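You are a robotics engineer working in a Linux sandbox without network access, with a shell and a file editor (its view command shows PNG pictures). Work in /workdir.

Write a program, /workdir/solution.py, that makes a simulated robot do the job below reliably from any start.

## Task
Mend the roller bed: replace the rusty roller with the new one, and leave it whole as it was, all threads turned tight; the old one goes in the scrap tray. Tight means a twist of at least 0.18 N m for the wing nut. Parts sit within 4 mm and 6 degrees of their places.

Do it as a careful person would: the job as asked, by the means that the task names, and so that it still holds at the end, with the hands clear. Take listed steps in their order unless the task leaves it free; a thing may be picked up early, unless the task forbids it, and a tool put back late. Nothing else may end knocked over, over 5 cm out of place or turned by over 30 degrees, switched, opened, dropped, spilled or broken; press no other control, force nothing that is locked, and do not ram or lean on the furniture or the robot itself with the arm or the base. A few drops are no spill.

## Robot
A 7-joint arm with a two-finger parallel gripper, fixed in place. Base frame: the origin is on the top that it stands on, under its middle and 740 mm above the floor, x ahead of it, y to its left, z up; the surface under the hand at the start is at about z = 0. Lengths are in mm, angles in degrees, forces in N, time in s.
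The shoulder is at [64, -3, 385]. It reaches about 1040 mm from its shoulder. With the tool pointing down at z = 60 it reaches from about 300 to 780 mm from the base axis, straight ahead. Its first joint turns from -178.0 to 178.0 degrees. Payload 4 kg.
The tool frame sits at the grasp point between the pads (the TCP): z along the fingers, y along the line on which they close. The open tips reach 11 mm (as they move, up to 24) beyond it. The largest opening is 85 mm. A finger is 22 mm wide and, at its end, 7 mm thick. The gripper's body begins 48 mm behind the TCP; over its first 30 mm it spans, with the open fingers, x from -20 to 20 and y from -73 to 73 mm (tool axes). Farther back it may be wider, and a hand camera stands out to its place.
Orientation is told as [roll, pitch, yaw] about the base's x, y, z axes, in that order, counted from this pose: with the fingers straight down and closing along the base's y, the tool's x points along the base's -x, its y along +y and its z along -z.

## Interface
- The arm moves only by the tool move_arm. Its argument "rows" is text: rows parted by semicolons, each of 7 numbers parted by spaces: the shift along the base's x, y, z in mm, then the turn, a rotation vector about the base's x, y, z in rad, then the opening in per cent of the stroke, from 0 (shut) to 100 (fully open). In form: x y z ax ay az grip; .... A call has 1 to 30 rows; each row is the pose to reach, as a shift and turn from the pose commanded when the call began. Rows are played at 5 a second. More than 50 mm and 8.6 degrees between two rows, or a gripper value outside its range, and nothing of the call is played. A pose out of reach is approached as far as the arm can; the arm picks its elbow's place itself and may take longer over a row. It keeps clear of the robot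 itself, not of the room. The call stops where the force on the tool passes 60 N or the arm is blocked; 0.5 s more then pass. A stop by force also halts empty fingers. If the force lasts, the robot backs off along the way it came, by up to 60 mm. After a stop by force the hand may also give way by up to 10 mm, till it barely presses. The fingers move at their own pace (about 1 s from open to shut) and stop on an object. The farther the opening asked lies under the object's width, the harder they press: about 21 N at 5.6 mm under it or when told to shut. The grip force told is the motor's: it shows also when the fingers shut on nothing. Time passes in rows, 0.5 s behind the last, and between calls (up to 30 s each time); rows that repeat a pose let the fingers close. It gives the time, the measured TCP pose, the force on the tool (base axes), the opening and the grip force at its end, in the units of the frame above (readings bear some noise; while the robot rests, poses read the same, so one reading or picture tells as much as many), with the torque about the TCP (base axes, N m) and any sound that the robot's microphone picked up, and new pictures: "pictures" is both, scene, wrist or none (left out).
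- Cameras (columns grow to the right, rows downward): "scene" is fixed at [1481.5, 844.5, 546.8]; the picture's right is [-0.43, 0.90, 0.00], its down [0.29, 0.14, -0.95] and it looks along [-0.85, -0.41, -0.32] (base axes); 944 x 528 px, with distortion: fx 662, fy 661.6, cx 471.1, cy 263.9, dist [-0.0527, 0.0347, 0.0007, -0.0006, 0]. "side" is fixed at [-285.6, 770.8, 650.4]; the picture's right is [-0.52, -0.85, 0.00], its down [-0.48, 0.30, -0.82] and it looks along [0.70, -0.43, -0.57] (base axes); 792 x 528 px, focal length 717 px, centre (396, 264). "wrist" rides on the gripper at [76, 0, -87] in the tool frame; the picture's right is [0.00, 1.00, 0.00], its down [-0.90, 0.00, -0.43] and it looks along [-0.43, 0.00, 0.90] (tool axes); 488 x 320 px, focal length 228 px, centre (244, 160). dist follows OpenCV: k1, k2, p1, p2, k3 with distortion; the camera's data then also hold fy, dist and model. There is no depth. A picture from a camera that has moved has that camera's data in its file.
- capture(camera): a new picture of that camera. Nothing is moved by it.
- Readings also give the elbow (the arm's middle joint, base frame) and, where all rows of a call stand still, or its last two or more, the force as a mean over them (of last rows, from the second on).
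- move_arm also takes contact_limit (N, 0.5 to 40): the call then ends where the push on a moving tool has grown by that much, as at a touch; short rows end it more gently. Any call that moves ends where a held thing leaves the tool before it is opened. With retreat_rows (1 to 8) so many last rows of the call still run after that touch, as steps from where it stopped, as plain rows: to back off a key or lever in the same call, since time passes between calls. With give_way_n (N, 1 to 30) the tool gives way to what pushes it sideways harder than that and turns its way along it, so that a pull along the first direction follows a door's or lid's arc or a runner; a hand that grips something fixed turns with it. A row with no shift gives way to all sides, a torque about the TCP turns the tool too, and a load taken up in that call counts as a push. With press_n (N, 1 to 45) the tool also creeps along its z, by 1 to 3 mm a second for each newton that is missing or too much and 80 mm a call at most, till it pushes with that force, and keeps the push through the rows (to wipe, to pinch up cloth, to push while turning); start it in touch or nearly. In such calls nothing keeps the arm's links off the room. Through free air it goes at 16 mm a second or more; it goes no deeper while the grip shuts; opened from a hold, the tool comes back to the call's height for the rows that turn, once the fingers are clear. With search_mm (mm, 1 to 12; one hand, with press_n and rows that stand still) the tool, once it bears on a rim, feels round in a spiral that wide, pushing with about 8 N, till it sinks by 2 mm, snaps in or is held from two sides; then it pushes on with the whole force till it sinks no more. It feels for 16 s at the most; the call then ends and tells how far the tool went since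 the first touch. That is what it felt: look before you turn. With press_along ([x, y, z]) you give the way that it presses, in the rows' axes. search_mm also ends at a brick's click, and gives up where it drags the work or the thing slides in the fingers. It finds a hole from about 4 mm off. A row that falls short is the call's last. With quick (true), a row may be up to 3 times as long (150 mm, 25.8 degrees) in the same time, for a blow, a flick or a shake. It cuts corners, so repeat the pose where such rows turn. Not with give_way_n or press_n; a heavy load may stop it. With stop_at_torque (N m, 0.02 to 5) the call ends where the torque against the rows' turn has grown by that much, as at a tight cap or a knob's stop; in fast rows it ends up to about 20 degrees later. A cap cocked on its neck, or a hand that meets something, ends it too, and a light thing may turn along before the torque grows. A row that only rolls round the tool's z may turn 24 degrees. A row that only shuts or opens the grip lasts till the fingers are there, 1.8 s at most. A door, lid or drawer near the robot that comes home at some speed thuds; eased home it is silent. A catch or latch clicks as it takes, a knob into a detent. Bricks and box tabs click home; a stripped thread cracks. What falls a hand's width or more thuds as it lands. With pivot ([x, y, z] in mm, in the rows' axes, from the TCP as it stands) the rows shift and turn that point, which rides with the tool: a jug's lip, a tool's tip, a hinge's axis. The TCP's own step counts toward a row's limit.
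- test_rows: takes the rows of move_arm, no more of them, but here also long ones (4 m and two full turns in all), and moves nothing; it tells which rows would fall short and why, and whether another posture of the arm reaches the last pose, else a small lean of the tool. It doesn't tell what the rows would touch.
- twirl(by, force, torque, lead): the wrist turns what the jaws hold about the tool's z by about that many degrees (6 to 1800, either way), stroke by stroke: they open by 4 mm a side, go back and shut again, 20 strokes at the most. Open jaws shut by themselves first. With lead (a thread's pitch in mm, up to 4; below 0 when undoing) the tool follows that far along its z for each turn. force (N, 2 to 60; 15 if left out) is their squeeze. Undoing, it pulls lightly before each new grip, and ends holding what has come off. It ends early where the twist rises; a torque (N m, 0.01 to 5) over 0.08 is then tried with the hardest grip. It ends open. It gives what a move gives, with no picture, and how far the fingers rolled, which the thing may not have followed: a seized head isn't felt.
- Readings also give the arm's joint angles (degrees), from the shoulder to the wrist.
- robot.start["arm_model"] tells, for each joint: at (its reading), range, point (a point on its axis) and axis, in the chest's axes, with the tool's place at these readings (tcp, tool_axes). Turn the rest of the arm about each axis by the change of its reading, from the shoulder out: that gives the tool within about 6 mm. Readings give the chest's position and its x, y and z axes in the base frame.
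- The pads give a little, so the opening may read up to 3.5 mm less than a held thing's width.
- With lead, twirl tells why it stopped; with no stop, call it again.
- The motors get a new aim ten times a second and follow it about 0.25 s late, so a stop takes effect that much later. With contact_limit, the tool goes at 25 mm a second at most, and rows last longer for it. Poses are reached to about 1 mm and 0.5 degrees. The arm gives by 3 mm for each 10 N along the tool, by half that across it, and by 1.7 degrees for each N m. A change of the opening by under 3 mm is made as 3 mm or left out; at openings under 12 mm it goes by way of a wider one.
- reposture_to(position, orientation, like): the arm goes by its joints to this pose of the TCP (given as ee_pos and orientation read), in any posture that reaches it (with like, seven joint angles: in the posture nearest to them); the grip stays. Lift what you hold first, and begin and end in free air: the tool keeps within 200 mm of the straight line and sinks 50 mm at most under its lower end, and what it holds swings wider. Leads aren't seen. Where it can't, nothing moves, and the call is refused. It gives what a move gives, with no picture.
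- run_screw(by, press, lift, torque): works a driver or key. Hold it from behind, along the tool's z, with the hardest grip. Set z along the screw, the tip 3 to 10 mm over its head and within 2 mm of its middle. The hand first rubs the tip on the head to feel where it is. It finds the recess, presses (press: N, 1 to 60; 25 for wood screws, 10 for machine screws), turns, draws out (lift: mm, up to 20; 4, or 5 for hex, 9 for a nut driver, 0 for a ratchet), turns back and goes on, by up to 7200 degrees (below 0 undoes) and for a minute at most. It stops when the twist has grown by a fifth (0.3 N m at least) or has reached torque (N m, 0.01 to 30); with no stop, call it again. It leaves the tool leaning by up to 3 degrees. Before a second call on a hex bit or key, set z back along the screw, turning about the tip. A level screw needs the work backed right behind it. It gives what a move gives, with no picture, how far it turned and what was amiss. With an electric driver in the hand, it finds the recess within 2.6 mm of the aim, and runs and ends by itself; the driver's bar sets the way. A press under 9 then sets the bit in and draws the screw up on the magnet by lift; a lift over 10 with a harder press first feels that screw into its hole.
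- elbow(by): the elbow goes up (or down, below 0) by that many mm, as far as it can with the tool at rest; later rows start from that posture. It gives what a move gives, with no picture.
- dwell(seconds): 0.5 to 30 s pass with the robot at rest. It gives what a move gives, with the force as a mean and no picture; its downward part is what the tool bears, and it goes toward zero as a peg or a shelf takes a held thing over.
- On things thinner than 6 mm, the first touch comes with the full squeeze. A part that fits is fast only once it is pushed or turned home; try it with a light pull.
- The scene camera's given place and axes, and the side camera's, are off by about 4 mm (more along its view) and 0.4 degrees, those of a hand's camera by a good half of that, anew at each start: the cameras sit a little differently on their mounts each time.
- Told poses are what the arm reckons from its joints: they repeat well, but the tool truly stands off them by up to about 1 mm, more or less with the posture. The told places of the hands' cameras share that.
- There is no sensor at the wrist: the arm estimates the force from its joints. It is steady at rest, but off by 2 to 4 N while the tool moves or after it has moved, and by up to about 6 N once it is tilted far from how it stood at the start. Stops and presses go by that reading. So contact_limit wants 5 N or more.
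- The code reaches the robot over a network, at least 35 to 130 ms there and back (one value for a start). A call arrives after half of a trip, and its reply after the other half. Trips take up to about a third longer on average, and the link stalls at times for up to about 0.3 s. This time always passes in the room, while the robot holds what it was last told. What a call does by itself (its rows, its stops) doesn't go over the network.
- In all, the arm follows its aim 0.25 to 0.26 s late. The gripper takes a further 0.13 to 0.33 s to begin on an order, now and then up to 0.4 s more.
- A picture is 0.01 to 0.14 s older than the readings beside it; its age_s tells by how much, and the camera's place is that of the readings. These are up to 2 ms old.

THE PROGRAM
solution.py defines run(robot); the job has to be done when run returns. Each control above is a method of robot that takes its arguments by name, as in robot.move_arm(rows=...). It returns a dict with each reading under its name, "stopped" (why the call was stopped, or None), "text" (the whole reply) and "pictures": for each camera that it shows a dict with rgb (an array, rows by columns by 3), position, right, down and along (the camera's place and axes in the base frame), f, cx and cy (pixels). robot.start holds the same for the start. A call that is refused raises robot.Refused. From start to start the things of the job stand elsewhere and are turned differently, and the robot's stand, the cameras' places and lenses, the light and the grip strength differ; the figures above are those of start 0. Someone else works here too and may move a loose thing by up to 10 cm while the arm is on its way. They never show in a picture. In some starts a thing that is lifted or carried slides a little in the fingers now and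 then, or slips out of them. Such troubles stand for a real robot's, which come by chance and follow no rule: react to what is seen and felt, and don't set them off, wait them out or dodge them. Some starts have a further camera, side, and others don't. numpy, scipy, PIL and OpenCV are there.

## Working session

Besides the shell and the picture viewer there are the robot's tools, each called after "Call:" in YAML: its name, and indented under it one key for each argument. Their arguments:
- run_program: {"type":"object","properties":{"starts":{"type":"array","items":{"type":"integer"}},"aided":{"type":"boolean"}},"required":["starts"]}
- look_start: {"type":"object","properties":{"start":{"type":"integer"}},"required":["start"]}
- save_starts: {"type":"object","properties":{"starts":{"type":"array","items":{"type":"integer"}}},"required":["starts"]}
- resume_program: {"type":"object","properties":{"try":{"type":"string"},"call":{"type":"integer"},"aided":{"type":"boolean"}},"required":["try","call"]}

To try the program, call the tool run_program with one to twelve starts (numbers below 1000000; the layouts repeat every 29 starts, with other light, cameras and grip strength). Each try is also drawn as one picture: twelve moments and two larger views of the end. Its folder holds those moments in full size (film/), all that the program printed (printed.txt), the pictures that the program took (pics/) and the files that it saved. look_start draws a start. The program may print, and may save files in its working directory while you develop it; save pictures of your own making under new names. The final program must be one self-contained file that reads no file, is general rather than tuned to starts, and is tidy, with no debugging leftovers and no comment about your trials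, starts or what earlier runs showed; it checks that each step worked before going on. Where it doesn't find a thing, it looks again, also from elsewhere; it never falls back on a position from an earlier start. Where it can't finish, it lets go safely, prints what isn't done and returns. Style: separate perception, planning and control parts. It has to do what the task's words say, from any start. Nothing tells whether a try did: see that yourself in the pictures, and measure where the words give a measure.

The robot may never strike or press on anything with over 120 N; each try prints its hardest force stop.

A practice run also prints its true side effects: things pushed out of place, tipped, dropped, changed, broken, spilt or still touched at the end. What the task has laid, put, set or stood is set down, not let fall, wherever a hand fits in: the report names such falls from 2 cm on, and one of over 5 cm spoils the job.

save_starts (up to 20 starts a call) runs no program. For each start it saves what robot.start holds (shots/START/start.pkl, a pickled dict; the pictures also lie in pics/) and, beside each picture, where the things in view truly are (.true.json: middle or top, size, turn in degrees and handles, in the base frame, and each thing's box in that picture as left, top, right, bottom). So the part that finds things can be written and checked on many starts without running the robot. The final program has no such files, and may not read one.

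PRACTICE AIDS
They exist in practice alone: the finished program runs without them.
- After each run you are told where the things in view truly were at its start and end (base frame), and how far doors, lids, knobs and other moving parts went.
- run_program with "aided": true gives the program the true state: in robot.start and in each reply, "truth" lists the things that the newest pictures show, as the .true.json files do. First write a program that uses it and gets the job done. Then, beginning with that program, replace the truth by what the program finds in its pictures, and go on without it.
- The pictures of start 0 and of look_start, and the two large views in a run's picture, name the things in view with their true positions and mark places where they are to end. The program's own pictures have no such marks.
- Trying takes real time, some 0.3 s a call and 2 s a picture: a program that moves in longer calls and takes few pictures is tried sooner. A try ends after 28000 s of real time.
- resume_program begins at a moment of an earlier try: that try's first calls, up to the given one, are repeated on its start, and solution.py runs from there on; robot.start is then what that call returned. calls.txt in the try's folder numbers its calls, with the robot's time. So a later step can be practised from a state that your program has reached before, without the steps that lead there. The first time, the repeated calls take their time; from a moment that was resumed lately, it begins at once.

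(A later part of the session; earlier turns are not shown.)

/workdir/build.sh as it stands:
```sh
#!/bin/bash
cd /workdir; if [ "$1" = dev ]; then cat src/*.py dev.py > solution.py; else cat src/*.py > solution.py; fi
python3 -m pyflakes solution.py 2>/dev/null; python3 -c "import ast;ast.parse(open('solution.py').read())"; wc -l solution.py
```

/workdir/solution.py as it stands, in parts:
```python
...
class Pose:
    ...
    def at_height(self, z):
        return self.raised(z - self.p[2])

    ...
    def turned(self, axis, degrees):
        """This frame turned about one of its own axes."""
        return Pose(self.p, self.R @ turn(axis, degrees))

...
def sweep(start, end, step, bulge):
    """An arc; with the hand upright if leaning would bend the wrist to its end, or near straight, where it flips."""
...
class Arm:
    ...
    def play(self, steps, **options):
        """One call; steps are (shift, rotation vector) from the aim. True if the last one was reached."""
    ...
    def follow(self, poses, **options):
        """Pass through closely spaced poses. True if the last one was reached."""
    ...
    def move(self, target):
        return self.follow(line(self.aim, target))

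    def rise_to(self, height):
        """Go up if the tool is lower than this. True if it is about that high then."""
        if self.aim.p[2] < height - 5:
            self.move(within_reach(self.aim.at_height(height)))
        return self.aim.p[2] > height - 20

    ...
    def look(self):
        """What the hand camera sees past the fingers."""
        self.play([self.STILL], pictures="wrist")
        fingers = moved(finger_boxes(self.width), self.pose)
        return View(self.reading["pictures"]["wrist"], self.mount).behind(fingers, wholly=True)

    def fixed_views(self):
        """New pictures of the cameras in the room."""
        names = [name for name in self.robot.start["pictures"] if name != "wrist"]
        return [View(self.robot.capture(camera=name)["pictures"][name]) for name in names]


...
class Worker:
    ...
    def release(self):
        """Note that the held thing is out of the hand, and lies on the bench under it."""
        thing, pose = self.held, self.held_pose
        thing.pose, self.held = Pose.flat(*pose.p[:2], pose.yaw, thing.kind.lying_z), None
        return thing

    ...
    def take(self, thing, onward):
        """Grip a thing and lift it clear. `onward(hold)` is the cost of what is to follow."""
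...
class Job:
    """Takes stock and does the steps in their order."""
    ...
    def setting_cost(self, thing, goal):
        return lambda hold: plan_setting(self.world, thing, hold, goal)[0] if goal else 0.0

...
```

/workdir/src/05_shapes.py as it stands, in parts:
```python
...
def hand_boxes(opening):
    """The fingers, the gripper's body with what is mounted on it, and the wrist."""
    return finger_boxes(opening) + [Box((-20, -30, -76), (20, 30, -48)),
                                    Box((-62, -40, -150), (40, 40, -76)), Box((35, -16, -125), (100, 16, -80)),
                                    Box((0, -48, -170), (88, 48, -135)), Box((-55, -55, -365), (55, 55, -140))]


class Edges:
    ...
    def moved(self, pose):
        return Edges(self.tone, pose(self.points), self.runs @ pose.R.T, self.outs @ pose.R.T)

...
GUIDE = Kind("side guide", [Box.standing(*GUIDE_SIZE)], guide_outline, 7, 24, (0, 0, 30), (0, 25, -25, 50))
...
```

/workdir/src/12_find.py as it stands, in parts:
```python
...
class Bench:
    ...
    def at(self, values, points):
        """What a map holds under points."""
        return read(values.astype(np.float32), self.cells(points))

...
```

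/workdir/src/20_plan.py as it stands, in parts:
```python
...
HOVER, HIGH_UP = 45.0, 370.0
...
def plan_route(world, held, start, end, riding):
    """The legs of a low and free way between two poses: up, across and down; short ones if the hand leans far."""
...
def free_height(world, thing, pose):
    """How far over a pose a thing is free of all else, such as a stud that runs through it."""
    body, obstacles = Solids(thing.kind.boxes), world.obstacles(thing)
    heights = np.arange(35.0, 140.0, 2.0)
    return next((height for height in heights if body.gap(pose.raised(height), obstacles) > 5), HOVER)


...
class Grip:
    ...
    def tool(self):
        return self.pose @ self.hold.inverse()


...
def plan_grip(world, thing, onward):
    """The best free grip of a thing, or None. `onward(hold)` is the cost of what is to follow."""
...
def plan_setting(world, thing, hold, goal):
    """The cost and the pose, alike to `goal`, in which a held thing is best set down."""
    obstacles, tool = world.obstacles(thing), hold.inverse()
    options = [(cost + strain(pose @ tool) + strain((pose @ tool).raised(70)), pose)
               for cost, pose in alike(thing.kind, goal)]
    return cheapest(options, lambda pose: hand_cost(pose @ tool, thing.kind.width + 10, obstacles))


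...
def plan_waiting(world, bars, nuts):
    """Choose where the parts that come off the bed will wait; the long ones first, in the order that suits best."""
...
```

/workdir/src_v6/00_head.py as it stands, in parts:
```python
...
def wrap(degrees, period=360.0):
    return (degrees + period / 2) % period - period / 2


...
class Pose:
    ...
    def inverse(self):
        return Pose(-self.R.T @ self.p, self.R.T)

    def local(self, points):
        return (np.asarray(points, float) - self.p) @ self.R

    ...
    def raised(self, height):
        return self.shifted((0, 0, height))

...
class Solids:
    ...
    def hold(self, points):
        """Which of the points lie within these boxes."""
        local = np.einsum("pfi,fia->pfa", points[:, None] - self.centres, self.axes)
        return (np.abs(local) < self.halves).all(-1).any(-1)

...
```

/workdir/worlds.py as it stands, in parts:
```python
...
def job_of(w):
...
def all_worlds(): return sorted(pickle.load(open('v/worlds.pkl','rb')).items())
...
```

Call:
run_program:
  starts: [175,176,177,178,179,180,181,182,183,184,185,186]
  aided: true

```text
start 175: the program ran to its end; ended at 986 s after 553 calls; force stops 0; side effects: none; picture: runs/056_start175/film.png
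truly, at the start (base frame, mm): roller middle [271.0, 371.0, 47.0], turned 45.0 degrees; roller middle [317.0, 416.0, 47.0], turned 45.0 degrees; new roller middle [161.0, 288.0, 27.0], turned 45.0 degrees; roller middle [407.0, 506.0, 47.0], turned 45.0 degrees; side guide middle [407.0, 371.0, 68.0], turned 45.0 degrees; side guide middle [272.0, 506.0, 68.0], turned 45.0 degrees; gauge bridge middle [339.0, 438.0, 97.0], turned 45.0 degrees; wing nut middle [407.0, 371.0, 123.0], turned 45.0 degrees; wing nut middle [272.0, 506.0, 123.0], turned 45.0 degrees; rusty roller middle [362.0, 461.0, 47.0], turned 45.0 degrees; bed scrap top [469.0, 721.0, 4.0], turned 20.0 degrees; leaflet middle [27.0, 558.0, 133.0], turned 41.0 degrees
truly, at the end (base frame, mm): roller middle [271.0, 371.0, 47.0], turned 45.0 degrees; roller middle [317.0, 416.0, 47.0], turned 45.0 degrees; new roller middle [362.0, 462.0, 47.0], turned 45.0 degrees; roller middle [407.0, 506.0, 47.0], turned 45.0 degrees; side guide middle [407.0, 372.0, 68.0], turned 45.0 degrees; side guide middle [272.0, 506.0, 68.0], turned 45.0 degrees; gauge bridge middle [339.0, 440.0, 97.0], turned 45.0 degrees; wing nut middle [407.0, 371.0, 123.0], turned -78.0 degrees; wing nut middle [272.0, 506.0, 123.0], turned 127.0 degrees; rusty roller middle [470.0, 723.0, 23.0], turned 21.0 degrees; bed scrap top [469.0, 721.0, 4.0], turned 20.0 degrees; leaflet middle [27.0, 558.0, 133.0], turned 41.0 degrees; scrap tray middle [469.0, 721.0, 20.0], turned 20.0 degrees
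The roller bed is mended.
back #551 calls 554 t 985.8

start 176: the program ran to its end; ended at 1018 s after 575 calls; force stops 0; side effects: none; picture: runs/056_start176/film.png
truly, at the start (base frame, mm): roller middle [655.0, -188.0, 47.0], turned 135.0 degrees; roller middle [610.0, -143.0, 47.0], turned 135.0 degrees; new roller middle [737.0, -299.0, 27.0], turned 135.0 degrees; roller middle [519.0, -52.0, 47.0], turned 135.0 degrees; side guide middle [654.0, -53.0, 68.0], turned 135.0 degrees; side guide middle [520.0, -187.0, 68.0], turned 135.0 degrees; gauge bridge middle [587.0, -120.0, 97.0], turned 135.0 degrees; wing nut middle [654.0, -53.0, 123.0], turned 135.0 degrees; wing nut middle [520.0, -187.0, 123.0], turned 135.0 degrees; rusty roller middle [564.0, -98.0, 47.0], turned 135.0 degrees; bed scrap top [324.0, 165.0, 4.0], turned 134.0 degrees; leaflet middle [327.0, -231.0, 133.0], turned 142.0 degrees
truly, at the end (base frame, mm): roller middle [655.0, -188.0, 47.0], turned 135.0 degrees; roller middle [610.0, -143.0, 47.0], turned 135.0 degrees; new roller middle [566.0, -97.0, 47.0], turned 135.0 degrees; roller middle [519.0, -52.0, 47.0], turned 135.0 degrees; side guide middle [655.0, -54.0, 68.0], turned 135.0 degrees; side guide middle [520.0, -188.0, 68.0], turned 135.0 degrees; gauge bridge middle [587.0, -120.0, 97.0], turned 135.0 degrees; wing nut middle [654.0, -53.0, 123.0], turned -155.0 degrees; wing nut middle [520.0, -187.0, 123.0], turned -145.0 degrees; rusty roller middle [325.0, 164.0, 23.0], turned 134.0 degrees; bed scrap top [324.0, 165.0, 4.0], turned 134.0 degrees; leaflet middle [327.0, -231.0, 133.0], turned 142.0 degrees
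The roller bed is mended.
DROP bridge is no #208 z165; back #208; locate bridge #210; back #303; locate side guide #304; DROP wing nut is  #471 z61; back #471; locate wing nut #473; back #573 calls 576 t 1017.9

start 177: the program ran to its end; ended at 1163 s after 659 calls; force stops 0; side effects: none; picture: runs/056_start177/film.png
truly, at the start (base frame, mm): roller middle [342.0, 300.0, 47.0], turned 45.0 degrees; roller middle [387.0, 345.0, 47.0], turned 45.0 degrees; new roller middle [232.0, 217.0, 27.0], turned 45.0 degrees; roller middle [478.0, 436.0, 47.0], turned 45.0 degrees; side guide middle [477.0, 301.0, 68.0], turned 45.0 degrees; side guide middle [343.0, 435.0, 68.0], turned 45.0 degrees; gauge bridge middle [410.0, 368.0, 97.0], turned 45.0 degrees; wing nut middle [477.0, 301.0, 123.0], turned 45.0 degrees; wing nut middle [343.0, 435.0, 123.0], turned 45.0 degrees; rusty roller middle [433.0, 390.0, 47.0], turned 45.0 degrees; bed scrap top [597.0, 575.0, 4.0], turned 33.0 degrees; leaflet middle [252.0, 656.0, 133.0], turned 44.0 degrees
truly, at the end (base frame, mm): roller middle [342.0, 300.0, 47.0], turned 45.0 degrees; roller middle [387.0, 345.0, 47.0], turned 45.0 degrees; new roller middle [434.0, 390.0, 47.0], turned 45.0 degrees; roller middle [478.0, 436.0, 47.0], turned 45.0 degrees; side guide middle [478.0, 301.0, 68.0], turned 45.0 degrees; side guide middle [343.0, 436.0, 68.0], turned 45.0 degrees; gauge bridge middle [411.0, 368.0, 97.0], turned 45.0 degrees; wing nut middle [477.0, 301.0, 123.0], turned -126.0 degrees; wing nut middle [343.0, 435.0, 123.0], turned 98.0 degrees; rusty roller middle [597.0, 575.0, 23.0], turned 33.0 degrees; bed scrap top [597.0, 575.0, 4.0], turned 33.0 degrees;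 leaflet middle [252.0, 656.0, 133.0], turned 44.0 degrees; scrap tray middle [597.0, 575.0, 20.0], turned 33.0 degrees
The roller bed is mended.
DROP wing nut is  #185 z166; back #185; locate wing nut #187; back #317; locate side guide #318; DROP side guide i #344 z167; back #344; locate side guide #346; DROP wing nut is  #438 z165; back #438; locate wing nut #440; DROP wing nut is  #554 z166; back #554; locate wing nut #556; back #657 calls 660 t 1162.8

start 178: the program ran to its end; ended at 1020 s after 580 calls; force stops 0; side effects: none; picture: runs/056_start178/film.png
truly, at the start (base frame, mm): roller middle [546.0, 380.0, 47.0], turned 180.0 degrees; roller middle [482.0, 380.0, 47.0], turned 180.0 degrees; new roller middle [683.0, 360.0, 27.0], turned 180.0 degrees; roller middle [354.0, 380.0, 47.0], turned 180.0 degrees; side guide middle [450.0, 475.0, 68.0], turned -180.0 degrees; side guide middle [450.0, 285.0, 68.0], turned -180.0 degrees; gauge bridge middle [450.0, 380.0, 97.0], turned -180.0 degrees; wing nut middle [450.0, 475.0, 123.0], turned -180.0 degrees; wing nut middle [450.0, 285.0, 123.0], turned -180.0 degrees; rusty roller middle [418.0, 380.0, 47.0], turned 180.0 degrees; bed scrap top [130.0, 292.0, 4.0], turned 151.0 degrees; leaflet middle [533.0, 64.0, 133.0], turned -177.0 degrees
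truly, at the end (base frame, mm): roller middle [546.0, 380.0, 47.0], turned 180.0 degrees; roller middle [482.0, 380.0, 47.0], turned 180.0 degrees; new roller middle [417.0, 381.0, 47.0], turned 180.0 degrees; roller middle [354.0, 380.0, 47.0], turned 180.0 degrees; side guide middle [451.0, 476.0, 68.0], turned -180.0 degrees; side guide middle [450.0, 285.0, 68.0], turned -180.0 degrees; gauge bridge middle [450.0, 380.0, 97.0], turned -180.0 degrees; wing nut middle [450.0, 475.0, 123.0], turned -92.0 degrees; wing nut middle [450.0, 285.0, 123.0], turned -96.0 degrees; rusty roller middle [120.0, 315.0, 23.0], turned 151.0 degrees; bed scrap top [130.0, 292.0, 4.0], turned 151.0 degrees; scrap tray middle [130.0, 292.0, 20.0], turned 151.0 degrees; leaflet middle [533.0, 64.0, 133.0], turned -177.0 degrees
The roller bed is mended.
back #307; locate side guide #308; DROP wing nut is  #474 z139; back #474; locate wing nut #476; back #578 calls 581 t 1020.2

start 179: the program ran to its end; ended at 1041 s after 601 calls; force stops 0; side effects: none; picture: runs/056_start179/film.png
truly, at the start (base frame, mm): roller middle [272.0, 371.0, 47.0], turned 45.0 degrees; roller middle [317.0, 416.0, 47.0], turned 45.0 degrees; new roller middle [161.0, 288.0, 27.0], turned 45.0 degrees; roller middle [407.0, 506.0, 47.0], turned 45.0 degrees; side guide middle [407.0, 371.0, 68.0], turned 45.0 degrees; side guide middle [272.0, 506.0, 68.0], turned 45.0 degrees; gauge bridge middle [339.0, 438.0, 97.0], turned 45.0 degrees; wing nut middle [407.0, 371.0, 123.0], turned 45.0 degrees; wing nut middle [272.0, 506.0, 123.0], turned 45.0 degrees; rusty roller middle [362.0, 461.0, 47.0], turned 45.0 degrees; bed scrap top [498.0, 649.0, 4.0], turned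 44.0 degrees
truly, at the end (base frame, mm): roller middle [272.0, 371.0, 47.0], turned 45.0 degrees; roller middle [316.0, 415.0, 47.0], turned 45.0 degrees; new roller middle [362.0, 461.0, 47.0], turned 45.0 degrees; roller middle [408.0, 507.0, 47.0], turned 45.0 degrees; side guide middle [406.0, 372.0, 68.0], turned 45.0 degrees; side guide middle [272.0, 507.0, 68.0], turned 45.0 degrees; gauge bridge middle [339.0, 438.0, 97.0], turned 45.0 degrees; wing nut middle [407.0, 371.0, 123.0], turned -75.0 degrees; wing nut middle [272.0, 506.0, 123.0], turned 107.0 degrees; rusty roller middle [499.0, 650.0, 23.0], turned 44.0 degrees; bed scrap top [498.0, 649.0, 4.0], turned 44.0 degrees; leaflet middle [135.0, 685.0, 133.0], turned 52.0 degrees; scrap tray middle [498.0, 649.0, 20.0], turned 44.0 degrees
The roller bed is mended.
DROP side guide i #312 z166; back #312; locate side guide #314; stand_up side guide #323; locate side guide #344; back #599 calls 602 t 1040.8

start 180: the program ran to its end; ended at 1104 s after 609 calls; force stops 0; side effects: none; picture: runs/056_start180/film.png
truly, at the start (base frame, mm): roller middle [236.0, 335.0, 47.0], turned 45.0 degrees; roller middle [281.0, 380.0, 47.0], turned 45.0 degrees; new roller middle [125.0, 253.0, 27.0], turned 45.0 degrees; roller middle [372.0, 471.0, 47.0], turned 45.0 degrees; side guide middle [371.0, 336.0, 68.0], turned 45.0 degrees; side guide middle [237.0, 470.0, 68.0], turned 45.0 degrees; gauge bridge middle [304.0, 403.0, 97.0], turned 45.0 degrees; wing nut middle [371.0, 336.0, 123.0], turned 45.0 degrees; wing nut middle [237.0, 470.0, 123.0], turned 45.0 degrees; rusty roller middle [327.0, 426.0, 47.0], turned 45.0 degrees; bed scrap top [436.0, 699.0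, 4.0], turned 33.0 degrees; leaflet middle [-7.0, 624.0, 133.0], turned 48.0 degrees
truly, at the end (base frame, mm): roller middle [236.0, 335.0, 47.0], turned 45.0 degrees; roller middle [282.0, 381.0, 47.0], turned 45.0 degrees; new roller middle [327.0, 426.0, 47.0], turned 45.0 degrees; roller middle [372.0, 471.0, 47.0], turned 45.0 degrees; side guide middle [372.0, 336.0, 68.0], turned 45.0 degrees; side guide middle [237.0, 471.0, 68.0], turned 45.0 degrees; gauge bridge middle [304.0, 404.0, 97.0], turned 45.0 degrees; wing nut middle [371.0, 336.0, 123.0], turned -106.0 degrees; wing nut middle [237.0, 470.0, 123.0], turned 123.0 degrees; rusty roller middle [435.0, 698.0, 23.0], turned 33.0 degrees; bed scrap top [436.0, 699.0, 4.0], turned 33.0 degrees; leaflet middle [-7.0, 624.0, 133.0], turned 48.0 degrees; scrap tray middle [436.0, 699.0, 20.0], turned 33.0 degrees
The roller bed is mended.
DROP side guide i #219 z75; back #219; locate side guide #221; DROP new roller i #283 z160; back #283; locate new roller #285; get_free new roller #294; back #306; locate new roller #308; back #607 calls 610 t 1103.9

start 181: the program ran to its end; ended at 1471 s after 844 calls; force stops 0; side effects: none; picture: runs/056_start181/film.png
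truly, at the start (base frame, mm): roller middle [655.0, -117.0, 47.0], turned 135.0 degrees; roller middle [610.0, -72.0, 47.0], turned 135.0 degrees; new roller middle [737.0, -228.0, 27.0], turned 135.0 degrees; roller middle [519.0, 19.0, 47.0], turned 135.0 degrees; side guide middle [654.0, 18.0, 68.0], turned 135.0 degrees; side guide middle [520.0, -116.0, 68.0], turned 135.0 degrees; gauge bridge middle [587.0, -49.0, 97.0], turned 135.0 degrees; wing nut middle [654.0, 18.0, 123.0], turned 135.0 degrees; wing nut middle [520.0, -116.0, 123.0], turned 135.0 degrees; rusty roller middle [564.0, -27.0, 47.0], turned 135.0 degrees; bed scrap top [317.0, 143.0, 4.0], turned 144.0 degrees; scrap tray middle [317.0, 143.0, 20.0], turned 144.0 degrees
truly, at the end (base frame, mm): roller middle [655.0, -117.0, 47.0], turned 135.0 degrees; roller middle [610.0, -72.0, 47.0], turned 135.0 degrees; new roller middle [564.0, -27.0, 47.0], turned 135.0 degrees; roller middle [519.0, 19.0, 47.0], turned 135.0 degrees; side guide middle [654.0, 19.0, 68.0], turned 135.0 degrees; side guide middle [520.0, -116.0, 68.0], turned 135.0 degrees; gauge bridge middle [587.0, -49.0, 97.0], turned -45.0 degrees; wing nut middle [654.0, 18.0, 123.0], turned -107.0 degrees; wing nut middle [520.0, -116.0, 123.0], turned 34.0 degrees; rusty roller middle [315.0, 144.0, 23.0], turned 145.0 degrees; bed scrap top [317.0, 143.0, 4.0], turned 144.0 degrees; leaflet middle [293.0, -246.0, 133.0], turned 138.0 degrees; scrap tray middle [317.0, 143.0, 20.0], turned 144.0 degrees
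The roller bed is mended.
DROP side guide i #224 z78; back #224; locate side guide #226; stand_up side guide #235; locate side guide #264; DROP new roller i #364 z174; back #364; locate new roller #366; DROP side guide i #433 z141; back #433; locate side guide #435; back #452; locate side guide #453; DROP bridge is no #502 z172; back #502; locate bridge #504; stand_up bridge #513; locate bridge #536; REPOSTURE #554; DROP wing nut is  #677 z165; back #677; locate wing nut #679; DROP wing nut is  #704 z164; back #704; locate wing nut #706; stand_up wing nut #715; locate wing nut #741; back #842 calls 845 t 1471.0

start 182: the program ran to its end; ended at 1221 s after 733 calls; force stops 0; side effects: none; picture: runs/056_start182/film.png
truly, at the start (base frame, mm): roller middle [165.0, 264.0, 47.0], turned 45.0 degrees; roller middle [211.0, 310.0, 47.0], turned 45.0 degrees; new roller middle [75.0, 460.0, 19.0], turned -48.0 degrees; roller middle [301.0, 400.0, 47.0], turned 45.0 degrees; side guide middle [300.0, 265.0, 68.0], turned 45.0 degrees; side guide middle [166.0, 400.0, 68.0], turned 45.0 degrees; gauge bridge middle [233.0, 332.0, 97.0], turned 45.0 degrees; wing nut middle [300.0, 265.0, 123.0], turned 45.0 degrees; wing nut middle [166.0, 400.0, 123.0], turned 45.0 degrees; rusty roller middle [256.0, 355.0, 47.0], turned 45.0 degrees; bed scrap top [399.0, 701.0, 4.0], turned 11.0 degrees; leaflet middle [-12.0, 605.0, 133.0], turned 41.0 degrees
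truly, at the end (base frame, mm): roller middle [165.0, 264.0, 47.0], turned 45.0 degrees; roller middle [211.0, 310.0, 47.0], turned 45.0 degrees; new roller middle [255.0, 355.0, 47.0], turned 45.0 degrees; roller middle [301.0, 400.0, 47.0], turned 45.0 degrees; side guide middle [300.0, 265.0, 68.0], turned 45.0 degrees; side guide middle [167.0, 400.0, 68.0], turned 45.0 degrees; gauge bridge middle [233.0, 334.0, 97.0], turned 45.0 degrees; wing nut middle [300.0, 265.0, 123.0], turned 99.0 degrees; wing nut middle [166.0, 400.0, 123.0], turned 120.0 degrees; rusty roller middle [393.0, 700.0, 23.0], turned 12.0 degrees; bed scrap top [399.0, 701.0, 4.0], turned 11.0 degrees; leaflet middle [-12.0, 605.0, 133.0], turned 41.0 degrees
The roller bed is mended.
DROP rusty roller #287 z112; back #287; locate rusty roller #289; DROP wing nut is  #556 z165; back #556; locate wing nut #558; stand_up wing nut #569; stand_up wing nut #597; locate wing nut #624; back #731 calls 734 t 1221.2

start 183: the program ran to its end; ended at 1074 s after 567 calls; force stops 0; side effects: bed guide1 on the floor; picture: runs/056_start183/film.png
truly, at the start (base frame, mm): roller middle [454.0, -80.0, 47.0], turned 0.0 degrees; roller middle [518.0, -80.0, 47.0], turned 0.0 degrees; new roller middle [477.0, 92.0, 19.0], turned -106.0 degrees; roller middle [646.0, -80.0, 47.0], turned 0.0 degrees; side guide middle [550.0, -175.0, 68.0], turned 0.0 degrees; side guide middle [550.0, 15.0, 68.0], turned 0.0 degrees; gauge bridge middle [550.0, -80.0, 97.0], turned 0.0 degrees; wing nut middle [550.0, -175.0, 123.0], turned 0.0 degrees; wing nut middle [550.0, 15.0, 123.0], turned 0.0 degrees; rusty roller middle [582.0, -80.0, 47.0], turned 0.0 degrees; bed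 scrap top [934.0, 35.0, 4.0], turned 18.0 degrees
truly, at the end (base frame, mm): roller middle [455.0, -80.0, 47.0], turned 0.0 degrees; roller middle [517.0, -80.0, 47.0], turned 0.0 degrees; new roller middle [581.0, -79.0, 47.0], turned 180.0 degrees; roller middle [647.0, -80.0, 47.0], turned 0.0 degrees; side guide middle [1100.0, -1047.0, -728.0], turned -53.0 degrees; side guide middle [550.0, 15.0, 68.0], turned -1.0 degrees; gauge bridge middle [286.0, 112.0, 15.0], turned -30.0 degrees; wing nut middle [494.0, -231.0, 11.0], turned 76.0 degrees; wing nut middle [621.0, 73.0, 11.0], turned -90.0 degrees; rusty roller middle [974.0, 49.0, 23.0], turned 18.0 degrees; bed scrap top [934.0, 35.0, 4.0], turned 18.0 degrees; leaflet middle [601.0, 289.0, 133.0], turned 3.0 degrees; scrap tray middle [934.0, 35.0, 20.0], turned 18.0 degrees
Stopped: the side guide is nowhere to be seen. Not done: put back a side guide; put back the bridge; turn a wing nut on and tight; turn a wing nut on and tight.
back #271; locate rusty roller #272; back #288; locate new roller #289; DROP side guide i #335 z166; back #335; locate side guide #337; DROP side guide i #378 z158; back #378; locate side guide #380; stand_up side guide #389; locate side guide #413; DROP side guide i #444 z165; back #444; locate side guide #446; DROP side guide i #465 z151; back #465; locate side guide #467; back #487; DROP side guide i #513 z166; back #513; locate side guide #515; back #566 calls 568 t 1074.4

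start 184: the program ran to its end; ended at 1050 s after 617 calls; force stops 0; side effects: none; picture: runs/056_start184/film.png
truly, at the start (base frame, mm): roller middle [726.0, -188.0, 47.0], turned 135.0 degrees; roller middle [680.0, -143.0, 47.0], turned 135.0 degrees; new roller middle [808.0, -298.0, 27.0], turned 135.0 degrees; roller middle [590.0, -52.0, 47.0], turned 135.0 degrees; side guide middle [725.0, -53.0, 68.0], turned 135.0 degrees; side guide middle [591.0, -187.0, 68.0], turned 135.0 degrees; gauge bridge middle [658.0, -120.0, 97.0], turned 135.0 degrees; wing nut middle [725.0, -53.0, 123.0], turned 135.0 degrees; wing nut middle [591.0, -187.0, 123.0], turned 135.0 degrees; rusty roller middle [635.0, -97.0, 47.0], turned 135.0 degrees; bed scrap top [299.0, 85.0, 4.0], turned 143.0 degrees
truly, at the end (base frame, mm): roller middle [726.0, -188.0, 47.0], turned 135.0 degrees; roller middle [680.0, -143.0, 47.0], turned 135.0 degrees; new roller middle [636.0, -97.0, 47.0], turned -45.0 degrees; roller middle [590.0, -52.0, 47.0], turned 135.0 degrees; side guide middle [725.0, -52.0, 68.0], turned 135.0 degrees; side guide middle [591.0, -188.0, 68.0], turned 135.0 degrees; gauge bridge middle [658.0, -120.0, 97.0], turned 135.0 degrees; wing nut middle [725.0, -53.0, 123.0], turned -128.0 degrees; wing nut middle [591.0, -187.0, 123.0], turned -137.0 degrees; rusty roller middle [300.0, 85.0, 23.0], turned 143.0 degrees; bed scrap top [299.0, 85.0, 4.0], turned 143.0 degrees; leaflet middle [442.0, -287.0, 133.0], turned 142.0 degrees
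The roller bed is mended.
DROP side guide i #335 z167; back #335; locate side guide #337; stand_up side guide #349; locate side guide #374; back #615 calls 618 t 1049.8

start 185: the program ran to its end; ended at 1062 s after 565 calls; force stops 0; side effects: none; picture: runs/056_start185/film.png
truly, at the start (base frame, mm): roller middle [307.0, 335.0, 47.0], turned 45.0 degrees; roller middle [352.0, 380.0, 47.0], turned 45.0 degrees; new roller middle [196.0, 253.0, 27.0], turned 45.0 degrees; roller middle [443.0, 471.0, 47.0], turned 45.0 degrees; side guide middle [442.0, 336.0, 68.0], turned 45.0 degrees; side guide middle [308.0, 470.0, 68.0], turned 45.0 degrees; gauge bridge middle [375.0, 403.0, 97.0], turned 45.0 degrees; wing nut middle [442.0, 336.0, 123.0], turned 45.0 degrees; wing nut middle [307.0, 470.0, 123.0], turned 45.0 degrees; rusty roller middle [397.0, 426.0, 47.0], turned 45.0 degrees; bed scrap top [590.0, 699.0, 4.0], turned 26.0 degrees; leaflet middle [57.0, 528.0, 133.0], turned 50.0 degrees
truly, at the end (base frame, mm): roller middle [307.0, 335.0, 47.0], turned 45.0 degrees; roller middle [352.0, 380.0, 47.0], turned 45.0 degrees; new roller middle [397.0, 427.0, 47.0], turned 45.0 degrees; roller middle [443.0, 471.0, 47.0], turned 45.0 degrees; side guide middle [442.0, 337.0, 68.0], turned 45.0 degrees; side guide middle [308.0, 471.0, 68.0], turned 45.0 degrees; gauge bridge middle [375.0, 403.0, 97.0], turned 45.0 degrees; wing nut middle [442.0, 336.0, 123.0], turned -94.0 degrees; wing nut middle [308.0, 470.0, 123.0], turned 134.0 degrees; rusty roller middle [621.0, 714.0, 23.0], turned 26.0 degrees; bed scrap top [590.0, 699.0, 4.0], turned 26.0 degrees; leaflet middle [57.0, 528.0, 133.0], turned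 50.0 degrees; scrap tray middle [590.0, 699.0, 20.0], turned 26.0 degrees
The roller bed is mended.
back #262; locate rusty roller #263; DROP side guide i #313 z167; back #313; locate side guide #315; back #563 calls 566 t 1062.2

start 186: the program ran to its end; ended at 960 s after 545 calls; force stops 0; side effects: none; picture: runs/056_start186/film.png
truly, at the start (base frame, mm): roller middle [454.0, 70.0, 47.0], turned 0.0 degrees; roller middle [518.0, 70.0, 47.0], turned 0.0 degrees; new roller middle [374.0, 157.0, 19.0], turned 15.0 degrees; roller middle [646.0, 70.0, 47.0], turned 0.0 degrees; side guide middle [550.0, -25.0, 68.0], turned 0.0 degrees; side guide middle [550.0, 165.0, 68.0], turned 0.0 degrees; gauge bridge middle [550.0, 70.0, 97.0], turned 0.0 degrees; wing nut middle [550.0, -25.0, 123.0], turned 0.0 degrees; wing nut middle [550.0, 165.0, 123.0], turned 0.0 degrees; rusty roller middle [582.0, 70.0, 47.0], turned 0.0 degrees; bed scrap top [796.0, 95.0, 4.0], turned -1.0 degrees; leaflet middle [635.0, 392.0, 133.0], turned 7.0 degrees
truly, at the end (base frame, mm): roller middle [454.0, 70.0, 47.0], turned 0.0 degrees; roller middle [518.0, 70.0, 47.0], turned 0.0 degrees; new roller middle [582.0, 69.0, 47.0], turned 0.0 degrees; roller middle [646.0, 70.0, 47.0], turned 0.0 degrees; side guide middle [550.0, -25.0, 68.0], turned 0.0 degrees; side guide middle [551.0, 165.0, 68.0], turned 0.0 degrees; gauge bridge middle [550.0, 70.0, 97.0], turned 0.0 degrees; wing nut middle [550.0, -25.0, 123.0], turned 35.0 degrees; wing nut middle [550.0, 165.0, 123.0], turned 67.0 degrees; rusty roller middle [796.0, 95.0, 23.0], turned -1.0 degrees; bed scrap top [796.0, 95.0, 4.0], turned -1.0 degrees; leaflet middle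 [635.0, 392.0, 133.0], turned 7.0 degrees; scrap tray middle [796.0, 95.0, 20.0], turned -1.0 degrees
The roller bed is mended.
back #543 calls 546 t 960.1
```

```bash
cd /workdir; sed -n '/> survey/,/> remove/p' runs/056_start183/log.txt | cut -c1-150 | head -14; sed -n '/#44[0-9]/,$p' runs/056_start183/log.txt | grep -v "! Lost" | cut -c1-170 | head -50; grep -E "^#(50[6-9]|51[0-4]) " runs/056_start183/all.txt | cut -c1-90
```

```text
> survey  #0
  = [550.2 -79.3  -0.2][ 0.   0.  -0.1] mount [-1.8 -0.8 -1.8 -0.1  0.2 -0.1]
    wing nut [ 550.1 -174.3  111.8][ 0.   0.  -0.1] -> [ 550.2 -223.3    0. ][  0.    0.  -90.1]
    wing nut [550.4  15.7 111.8][ 0.   0.  -0.1] -> [622.2  72.7   0. ][  0.    0.  -90.1]
    side guide [ 550.1 -174.3   53.8][ 0.   0.  -0.1] -> [750.2 -87.3   0. ][  0.    0.  -90.1]
    side guide [550.4  15.7  53.8][ 0.   0.  -0.1] -> [654.2 128.7   0. ][ 0.   0.  -7.6]
    bridge [550.2 -79.3  81.8][ 0.   0.  89.9] -> [286.2 112.7   0. ][ 0.   0.  59.9]
    rusty roller [582.2 -79.4  46.8][ 0.   0.  89.9] -> None
    leaflet [605.5 194.3   0.2][0.  0.  3.1] -> None
    scrap tray [934.3  36.1   0.2][  0.    0.  107.8] -> None
    new roller [477.9  93.2  18.3][  0.   -0.1 163.9] -> None
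    roller rest [316.2 -59.1   0.1][ 0.   0.  90.2] -> None
> remove wing nut #28
> back_off  #444
> locate side guide #446
  =  [ 545.7 -153.9   65.7][ -1.    0.1 178.5] ERR [-0.3  0.8 -0.3] yaw -0.5 tilt 0
> fit side guide #455
  > take side guide #455
    still_there #459 True q1.00 [ 546.5 -153.5   65.7][ -1.    0.1 178.6] ERR [ 0.5  1.3 -0.3] yaw -0.4 tilt 0
    still_there #462 True q0.97 [ 546.2 -153.5   65.6][ -1.    0.1 178.6] ERR [ 0.2  1.2 -0.4] yaw -0.4 tilt 0
    inspect #464 True q0.97 [24.8 -1.2 30.2][ -0.3  -0.  179.8] ERR [ 0.3  1.2 -0.5] yaw 0.4 tilt 0
    > lift  #464
      #465 t824 [ 521.8 -153.2  151. ] F [-2.7, -0.2, -1.3] Tz -0.27 w 0.0 stopped in row 3: the held thing left the tool; the commanded pose is now the measured one 
> back_off  #465
> locate side guide #467
  =  [ 543.5 -151.1   66. ][ -1.    0.1 178.4] ERR [ 0.5  1.7 -0. ] yaw 0.4 tilt 0
> fit side guide #476
  > take side guide #476
    still_there #480 True q0.80 [ 543.7 -150.7   66. ][ -1.    0.1 178.4] ERR [ 0.7  2.  -0. ] yaw 0.4 tilt 0
    still_there #483 True q0.82 [ 543.7 -150.6   65.7][ -1.    0.1 178.4] ERR [ 0.7  2.1 -0.3] yaw 0.4 tilt 0
    inspect #485 True q0.86 [-49.9  -0.9  31. ][   0.2    0.1 -179.7] ERR [ 0.6  1.3 -0.5] yaw -0.3 tilt 0
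    > lift  #485
      inspect #487 True q0.86 [-49.7  -1.2  30.9][  -0.3    0.1 -179.8] ERR [1.2 1.5 0. ] yaw -0.4 tilt 0
  > insert  #487
    ! Setback('the side guide cannot be fitted as it is held')
  ! Setback('the side guide cannot be fitted as it is held')
> back_off  #487
> park  #488
  inspect #491 True q0.85 [-50.8  -0.6  31.9][   1.     0.1 -179.8] ERR [-0.4 -0.3 -1. ] yaw -0.2 tilt 1
  inspect #494 True q0.88 [-51.2  -0.3  33.3][   2.5    0.1 -180. ] ERR [-0.7 -1.1 -1.8] yaw -0.3 tilt 1
  > let_go  #494
> fit side guide #496
  > take side guide #496
    still_there #501 True q1.00 [752.3 -87.1   0.2][  0.    0.  -90.2] ERR [ 1.3 -0.1  0.2] yaw -0.2 tilt 0
    still_there #504 True q1.00 [752.6 -86.7   0.2][  0.    0.  -90.2] ERR [1.6 0.3 0.2] yaw -0.2 tilt 0
    inspect #506 True q1.00 [-0.8 -1.1 30.5][-0.1  0.1 -0.1] ERR [0.9 0.3 0.3] yaw -0.2 tilt 0
    > lift  #506
      inspect #508 True q1.00 [-0.7 -0.9 30.6][-0.1 -0.  -0.1] ERR [1.  0.8 0.1] yaw -0.2 tilt 0
  > insert  #508
> back_off  #513
> locate side guide #515
  ! Trouble('the side guide is nowhere to be seen')
> back_off  #566
#506 t896.7 [751.8 -87.5  30.8][-179.9    0.   -90.1] aim [752.3 -87.1  30.2][-180.     0.
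#507 t898.7 [752.5 -87.   66.4][-179.8    0.   -90.1] aim [752.3 -87.1  30.2][-180.     0.
#508 t899.5 [752.1 -86.9  65.7][-179.9    0.   -90.1] aim [752.3 -87.1  65.2][-180.     0.
#509 t901.0 [752.2 -87.6 165.9][-180.     0.   -90.1] aim [752.3 -87.1  65.2][-180.     0.
#510 t903.3 [ 644.  -145.   166.7][-179.9    0.1  -41. ] aim [752.3 -87.2 166.3][-180.    
#511 t904.5 [ 598.3 -161.7  167.1][180.   -0.3 -20.6] aim [ 644.3 -145.   166.4][-179.9   
#512 t905.5 [ 598.2 -161.7  166.4][180.   -0.2 -20.7] aim [ 598.  -162.1  166.4][-179.9   
#513 t907.2 [ 598.2 -161.7  166.3][180.   -0.2 -20.7] aim [ 598.  -162.1  166.4][-179.9   
#514 t908.4 [ 598.2 -161.7  166.3][180.   -0.2 -20.7] aim [ 598.  -162.1  166.4][-179.9   
```

View /workdir/runs/056_start183/film.png

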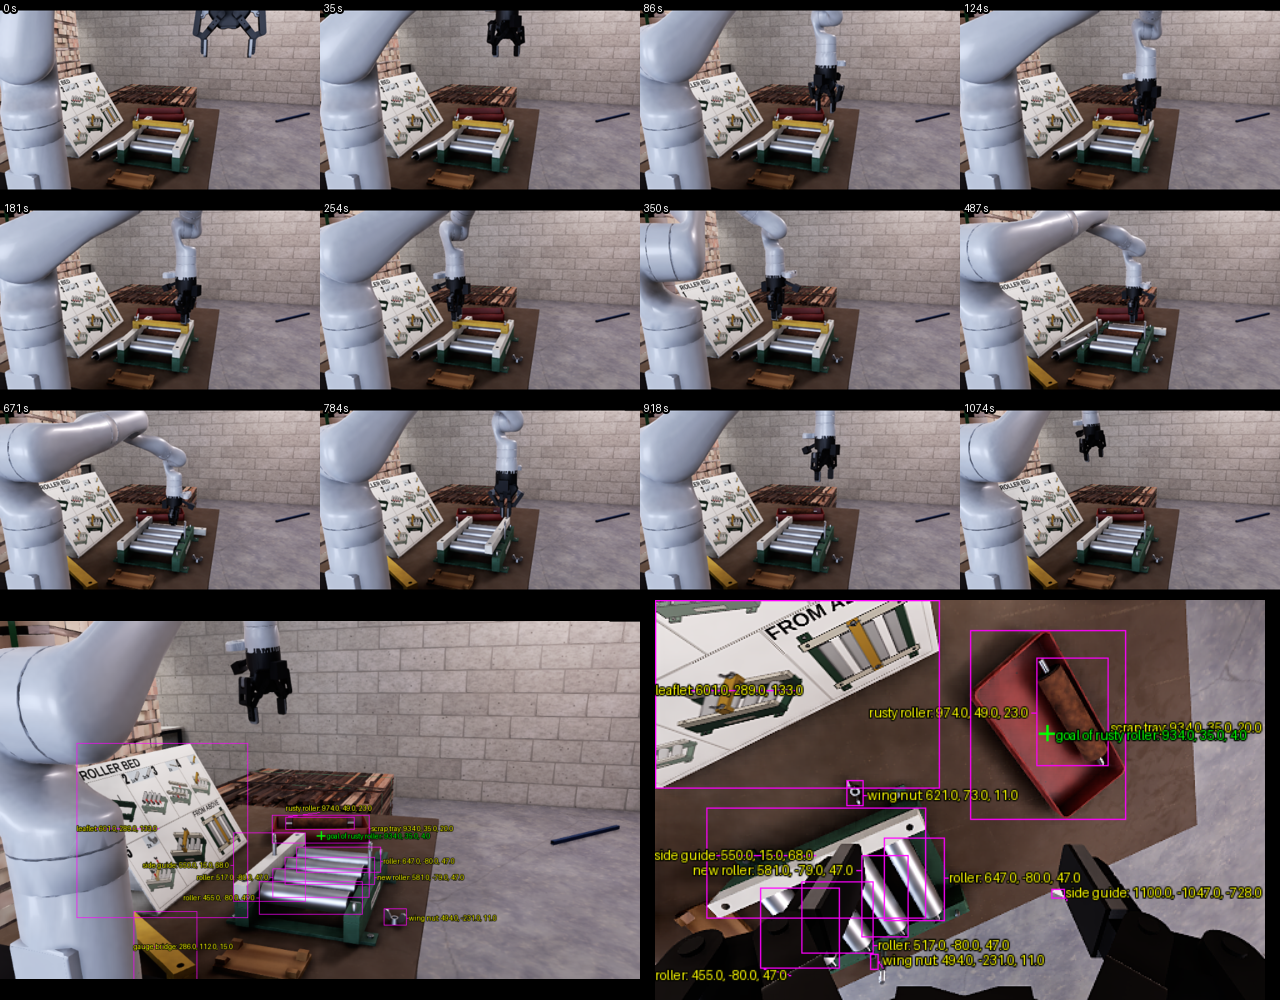

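```bash
cd /workdir && cat worlds.py | head -70; cat t37.py | head -30
```

```text
from lib import *
import re,sys
np.set_printoptions(precision=0,suppress=True,linewidth=200)
KINDS={k.name:k for k in (LEAFLET,TRAY,NEW_ROLLER,REST)}
def build():
    W=pickle.load(open('v/worlds.pkl','rb')) if os.path.exists('v/worlds.pkl') else {}
    for d in sorted(glob.glob('runs/0[2-9]*_start*/looks.pkl'))[::-1]:
        run=d.split('/')[1]; s=int(run.split('start')[1])
        if s in W or run<'025': continue
        log=open('runs/%s/log.txt'%run).read(); m=re.search(r'> remove wing nut #(\d+)',log)
        if not m or 'mount' not in log: continue
        f=lambda t:np.array([float(v) for v in t.split()])
        P=lambda m:Pose(f(m[0]),Rotation.from_euler('xyz',f(m[1]),degrees=True).as_matrix())
        L=looks(run); ns=[n for n in sorted(L) if n<=int(m.group(1))]
        bed=P(re.search(r'= \[([^\]]*)\]\[([^\]]*)\] mount',log).groups())
        vs=[lview(L[n],mount=L[ns[-1]]['mount']) for n in ns[1:6]]
        th={}
        for k in list(KINDS)+['rusty roller']:
            m=re.search(r'    %s \[([^\]]*)\]\[([^\]]*)\] ->'%k,log)
            if m: p=P(m.groups()); th[k]=(p.p,p.R)
        W[s]=dict(bed=(bed.p,bed.R),things=th,bare=Bench(vs,bed).bare,run=run)
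    pickle.dump(W,open('v/worlds.pkl','wb'))
def job_of(w):
    job=Job.__new__(Job); job.world=World(); bed=Pose(*w['bed'])
    import lib
    lib.find_rusty_slot=lambda v,b:32.0*np.sign(b.local(w['things']['rusty roller'][0])[0])
    job.find_around_bed=lambda v,k,needed:Thing(k,Pose(*w['things'][k.name])) if k.name in w['things'] else None
    job.take_stock(None,bed)
    b=Bench.__new__(Bench); b.corner=bed.p[:2]-b.REACH; b.bare=w['bare']; b.top=np.zeros(b.bare.shape,np.uint8)
    cv2.fillConvexPoly(b.top,cv2.convexHull(np.concatenate(blobs(b.bare,300)).astype(np.int32)),1)
    b.edge=b.distance_map(b.top); job.world.bench=b
    job.frame=bed if bed.local(job.tray.pose.p)[0]>0 else bed.turned('z',180)
    return job
def all_worlds(): return sorted(pickle.load(open('v/worlds.pkl','rb')).items())
def plot(job,extra=[],paths=[]):
    w=job.world; X,Y=np.meshgrid(np.arange(-560,560,2),np.arange(500,-260,-2)); P=job.frame(np.stack([X,Y,0*X],-1))
    im=np.full((380,560,3),255,np.uint8); c=w.bench.cells(P)
    im[read(w.bench.top,c)>0]=(225,225,225); im[read(w.bench.bare.astype(np.uint8),c)>0]=(200,235,200)
    f=lambda P:((job.frame.local(P)[:,:2]*(1,-1)+(560,500))/2).astype(np.int32)
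    cv2.line(im,(0,350),(560,350),(0,0,0))
    for b in w.boxes(): cv2.polylines(im,[cv2.convexHull(f(b.points()))],True,(90,90,90))
    for b in extra: cv2.polylines(im,[cv2.convexHull(f(b.points()))],True,(0,0,255),2)
    for p in paths: cv2.polylines(im,[f(np.array(p))],False,(255,0,0),1)
    for r in (262,720): cv2.circle(im,tuple(f(SHOULDER[None])[0].tolist()),r//2,(255,180,120))
    return im
if __name__=='__main__': build(); print([(s,s%29) for s,_ in all_worlds()])
from worlds import *
ims=[];names=[]
for s,w in all_worlds()[int(sys.argv[1])::2]:
    job=job_of(w); w=job.world; t0=time.time()
    try: plan_waiting(w,job.guides+[job.bridge],job.nuts)
    except Trouble: print(s,'NO ROOM'); continue
    t=time.time()-t0; out=''; paths=[]
    order=sorted(job.nuts,key=lambda n:job.frame.local(n.seat.p)[1])+[job.bridge]+job.guides
    for th in order:
        q=job.frame.inverse()@th.parking; e=min(b.points()[:,1].min() for b in moved(th.kind.boxes,q))+200
        out+='|%4.0f %4.0f %3.0f%s'%(q.p[0],q.p[1],wrap(q.yaw,180),' e%.0f'%e if e<70 else '')
        g=plan_grip(w,th,lambda h:plan_setting(w,th,h,th.parking)[0]); pose=plan_setting(w,th,g.hold,th.parking)[1]
        if pose is None: out+=' NOSET'
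        else:
            a=g.tool.raised(27 if th.kind is NUT else free_height(w,th,th.pose))
            try:
                legs=plan_route(w,th,a,(pose@g.hold.inverse()).raised(HOVER),hand_boxes(th.kind.width)+moved(th.kind.boxes,g.hold))
                paths.append([a.p]+[p.p for l in legs for p in l]); z=max(p[2] for p in paths[-1]); out+=' Z%.0f'%z if z>185 else ''
            except Blocked: out+=' BLOCKED'
        th.pose=th.parking
    if len(sys.argv)>2: print('%3d'%s,out,round(t,1))
    ims.append(plot(job,[b for th in order for b in th.boxes],paths)); names.append(s)
mont.mont(ims,6,330,'v/a%s.png'%sys.argv[1],names)
```

```bash
cd /workdir && cat > t57.py <<'E'
from worlds import *
# route of the front guide: bed-frame y of the guide's middle and its turn after 30/60/90 mm, out and back
import lib
seen=set()
for s,w in all_worlds():
    if s%29 in seen or len(seen)>=int(sys.argv[1]): continue
    seen.add(s%29)
    job=job_of(w); w=job.world
    try: plan_waiting(w,job.guides+[job.bridge],job.nuts)
    except Trouble: continue
    for th in job.nuts+[job.bridge]+job.guides:
        if th.kind is GUIDE and job.frame.local(th.seat.p)[1]<0:
            g=plan_grip(w,th,lambda h:plan_setting(w,th,h,th.parking)[0]); pose=plan_setting(w,th,g.hold,th.parking)[1]
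            a=g.tool.raised(free_height(w,th,th.pose)); b=(pose@g.hold.inverse()).raised(HOVER)
            out=''
            for p,q in ((a,b),(b,a)):
                legs=plan_route(w,th,p,q,hand_boxes(th.kind.width)+moved(th.kind.boxes,g.hold))
                P=[p]+[x for l in legs for x in l]
                if p is b: P=P[::-1]
                Q=[job.frame.inverse()@x@g.hold for x in P]; d=np.r_[0,np.cumsum([np.linalg.norm((u.p-v.p)[:2]) for u,v in zip(Q,Q[1:])])]
                out+=' |'+' '.join('%4.0f/%2.0f'%(np.interp(k,d,[u.p[1] for u in Q]),np.interp(k,d,[abs(wrap(u.yaw,180)) for u in Q])) for k in (30,60,90))+' L%.0f z%.0f'%(d[-1],max(u.p[2] for u in Q))
            q=job.frame.inverse()@th.parking
            print('%3d'%s,'park %4.0f %4.0f %3.0f'%(q.p[0],q.p[1],wrap(q.yaw,180)),'edge %.0f'%w.bench.at(w.bench.edge,th.seat.p[None])[0],out)
        th.pose=th.parking
E
time python3 t57.py 14
```

```text
  0 park  200  -16 -90 edge 103  | -79/12  -64/24  -50/36 L217 z133 | -79/12  -64/24  -50/36 L217 z133
  1 park  283  -78  38 edge 101  | -86/ 4  -77/ 8  -70/12 L289 z133 | -86/ 4  -77/ 8  -70/12 L289 z133
  3 park -310  256 -75 edge 104  | -73/ 4  -52/ 9  -32/13 L472 z133 | -73/ 4  -52/ 9  -32/13 L472 z133
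  4 park -248  176   0 edge 103  | -74/ 0  -52/ 0  -30/ 0 L367 z133 | -74/ 0  -52/ 0  -30/ 0 L367 z133
  6 park -226  204   8 edge 101  | -66/ 1  -37/ 1   -9/ 2 L388 z133 | -66/ 1  -37/ 1   -9/ 2 L388 z133
  7 park  198    6 -90 edge 104  | -85/12  -75/24  -63/35 L223 z133 | -85/12  -75/24  -63/35 L223 z133
  8 park  204   -0 -90 edge 104  | -86/12  -76/24  -64/36 L225 z133 | -86/12  -76/24  -64/36 L225 z133
  9 park  200   -7 -90 edge 111  | -87/13  -78/26  -68/38 L220 z133 | -87/13  -78/26  -68/38 L220 z133
 10 park  221    5  82 edge 104  | -86/10  -76/20  -65/30 L243 z133 | -86/10  -76/20  -65/30 L243 z133
 11 park  198   17  90 edge 101  | -84/12  -72/24  -58/36 L228 z133 | -84/12  -72/24  -58/36 L228 z133
 12 park -288  151  60 edge 103  | -70/ 4  -45/ 8  -22/12 L385 z133 | -70/ 4  -45/ 8  -22/12 L385 z133
 13 park  209    6 -82 edge 104  | -87/11  -78/22  -67/33 L234 z133 | -87/11  -78/22  -67/33 L234 z133
 14 park  204   12 -90 edge 101  | -84/12  -73/24  -60/36 L231 z133 | -84/12  -73/24  -60/36 L231 z133
 15 park  402  -62  30 edge 102  | -87/ 2  -80/ 4  -73/ 7 L406 z133 | -87/ 2  -80/ 4  -73/ 7 L406 z133
real	3m38.796s
user	3m37.078s
sys	0m4.176s
```

```bash
cd /workdir && cat > dev_front.py <<'E'

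# ---- drops of the front guide on two sorts of route (development) ----
_R = np.random.default_rng(); _F = open('front.txt', 'w')
def _trial(job, k):
    def step(g):
        w, arm = job.worker, job.arm
        if not g.seated: return
        place = _S['place']
        w.take(g, job.setting_cost(g, place))
        end = (plan_setting(job.world, g, w.hold, place)[1] @ w.hold.inverse()).at_height(arm.aim.p[2] + 3)
        arm.move(arm.aim.raised(3))
        frame = job.world.bed if job.world.bed.local(g.seat.p)[1] < 0 else job.world.bed.turned('z', 180)
        ways = [sweep(arm.aim, end, 30, b) for b in (-70, 70)]
        poses = max(ways, key=lambda ps: frame.local(ps[1].p)[1]) if k % 2 else sweep(arm.aim, end, 30, 0)
        n = int(_R.integers(0, 3))
        if n: arm.follow(poses[:n])
        arm.opening = arm.width + 14
        arm.follow(poses[n:n + 3]); at = frame.local(arm.pose.p); arm.play([arm.STILL] * 3); w.release()
        arm.rise_to(300); arm.look(); arm.fixed_views()
        T = [t for t in arm.robot.capture(camera='scene')['truth'] + arm.reading['truth'] if t['name'] == 'side guide']
        other = [o for o in job.guides if o is not g][0]
        T = [t for t in T if np.linalg.norm(np.array(t['centre']) - other.pose.p) > 25]
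        print('in' if k % 2 else 'st', n, at.round(), T and (frame.local(T[0]['centre']).round(), round(wrap(T[0]['yaw'] - frame.yaw, 180)), T[0]['tilt']), file=_F, flush=True)
        g.lost = True
    return step
_steps = Job.steps
def _steps2(self):
    s = _steps(self)[:4]; g = self.guides[1]; _S['place'] = g.parking; k0 = int(_R.integers(0, 2))
    for k in range(TRIALS): s += [('t', g, _trial(self, k + k0)), ('f', g, self.fit)]
    return s
Job.steps = _steps2
E
./build.sh dev; echo "TRIALS=10" >> solution.py; cat dev_front.py >> solution.py
```

```text
2481 solution.py
```

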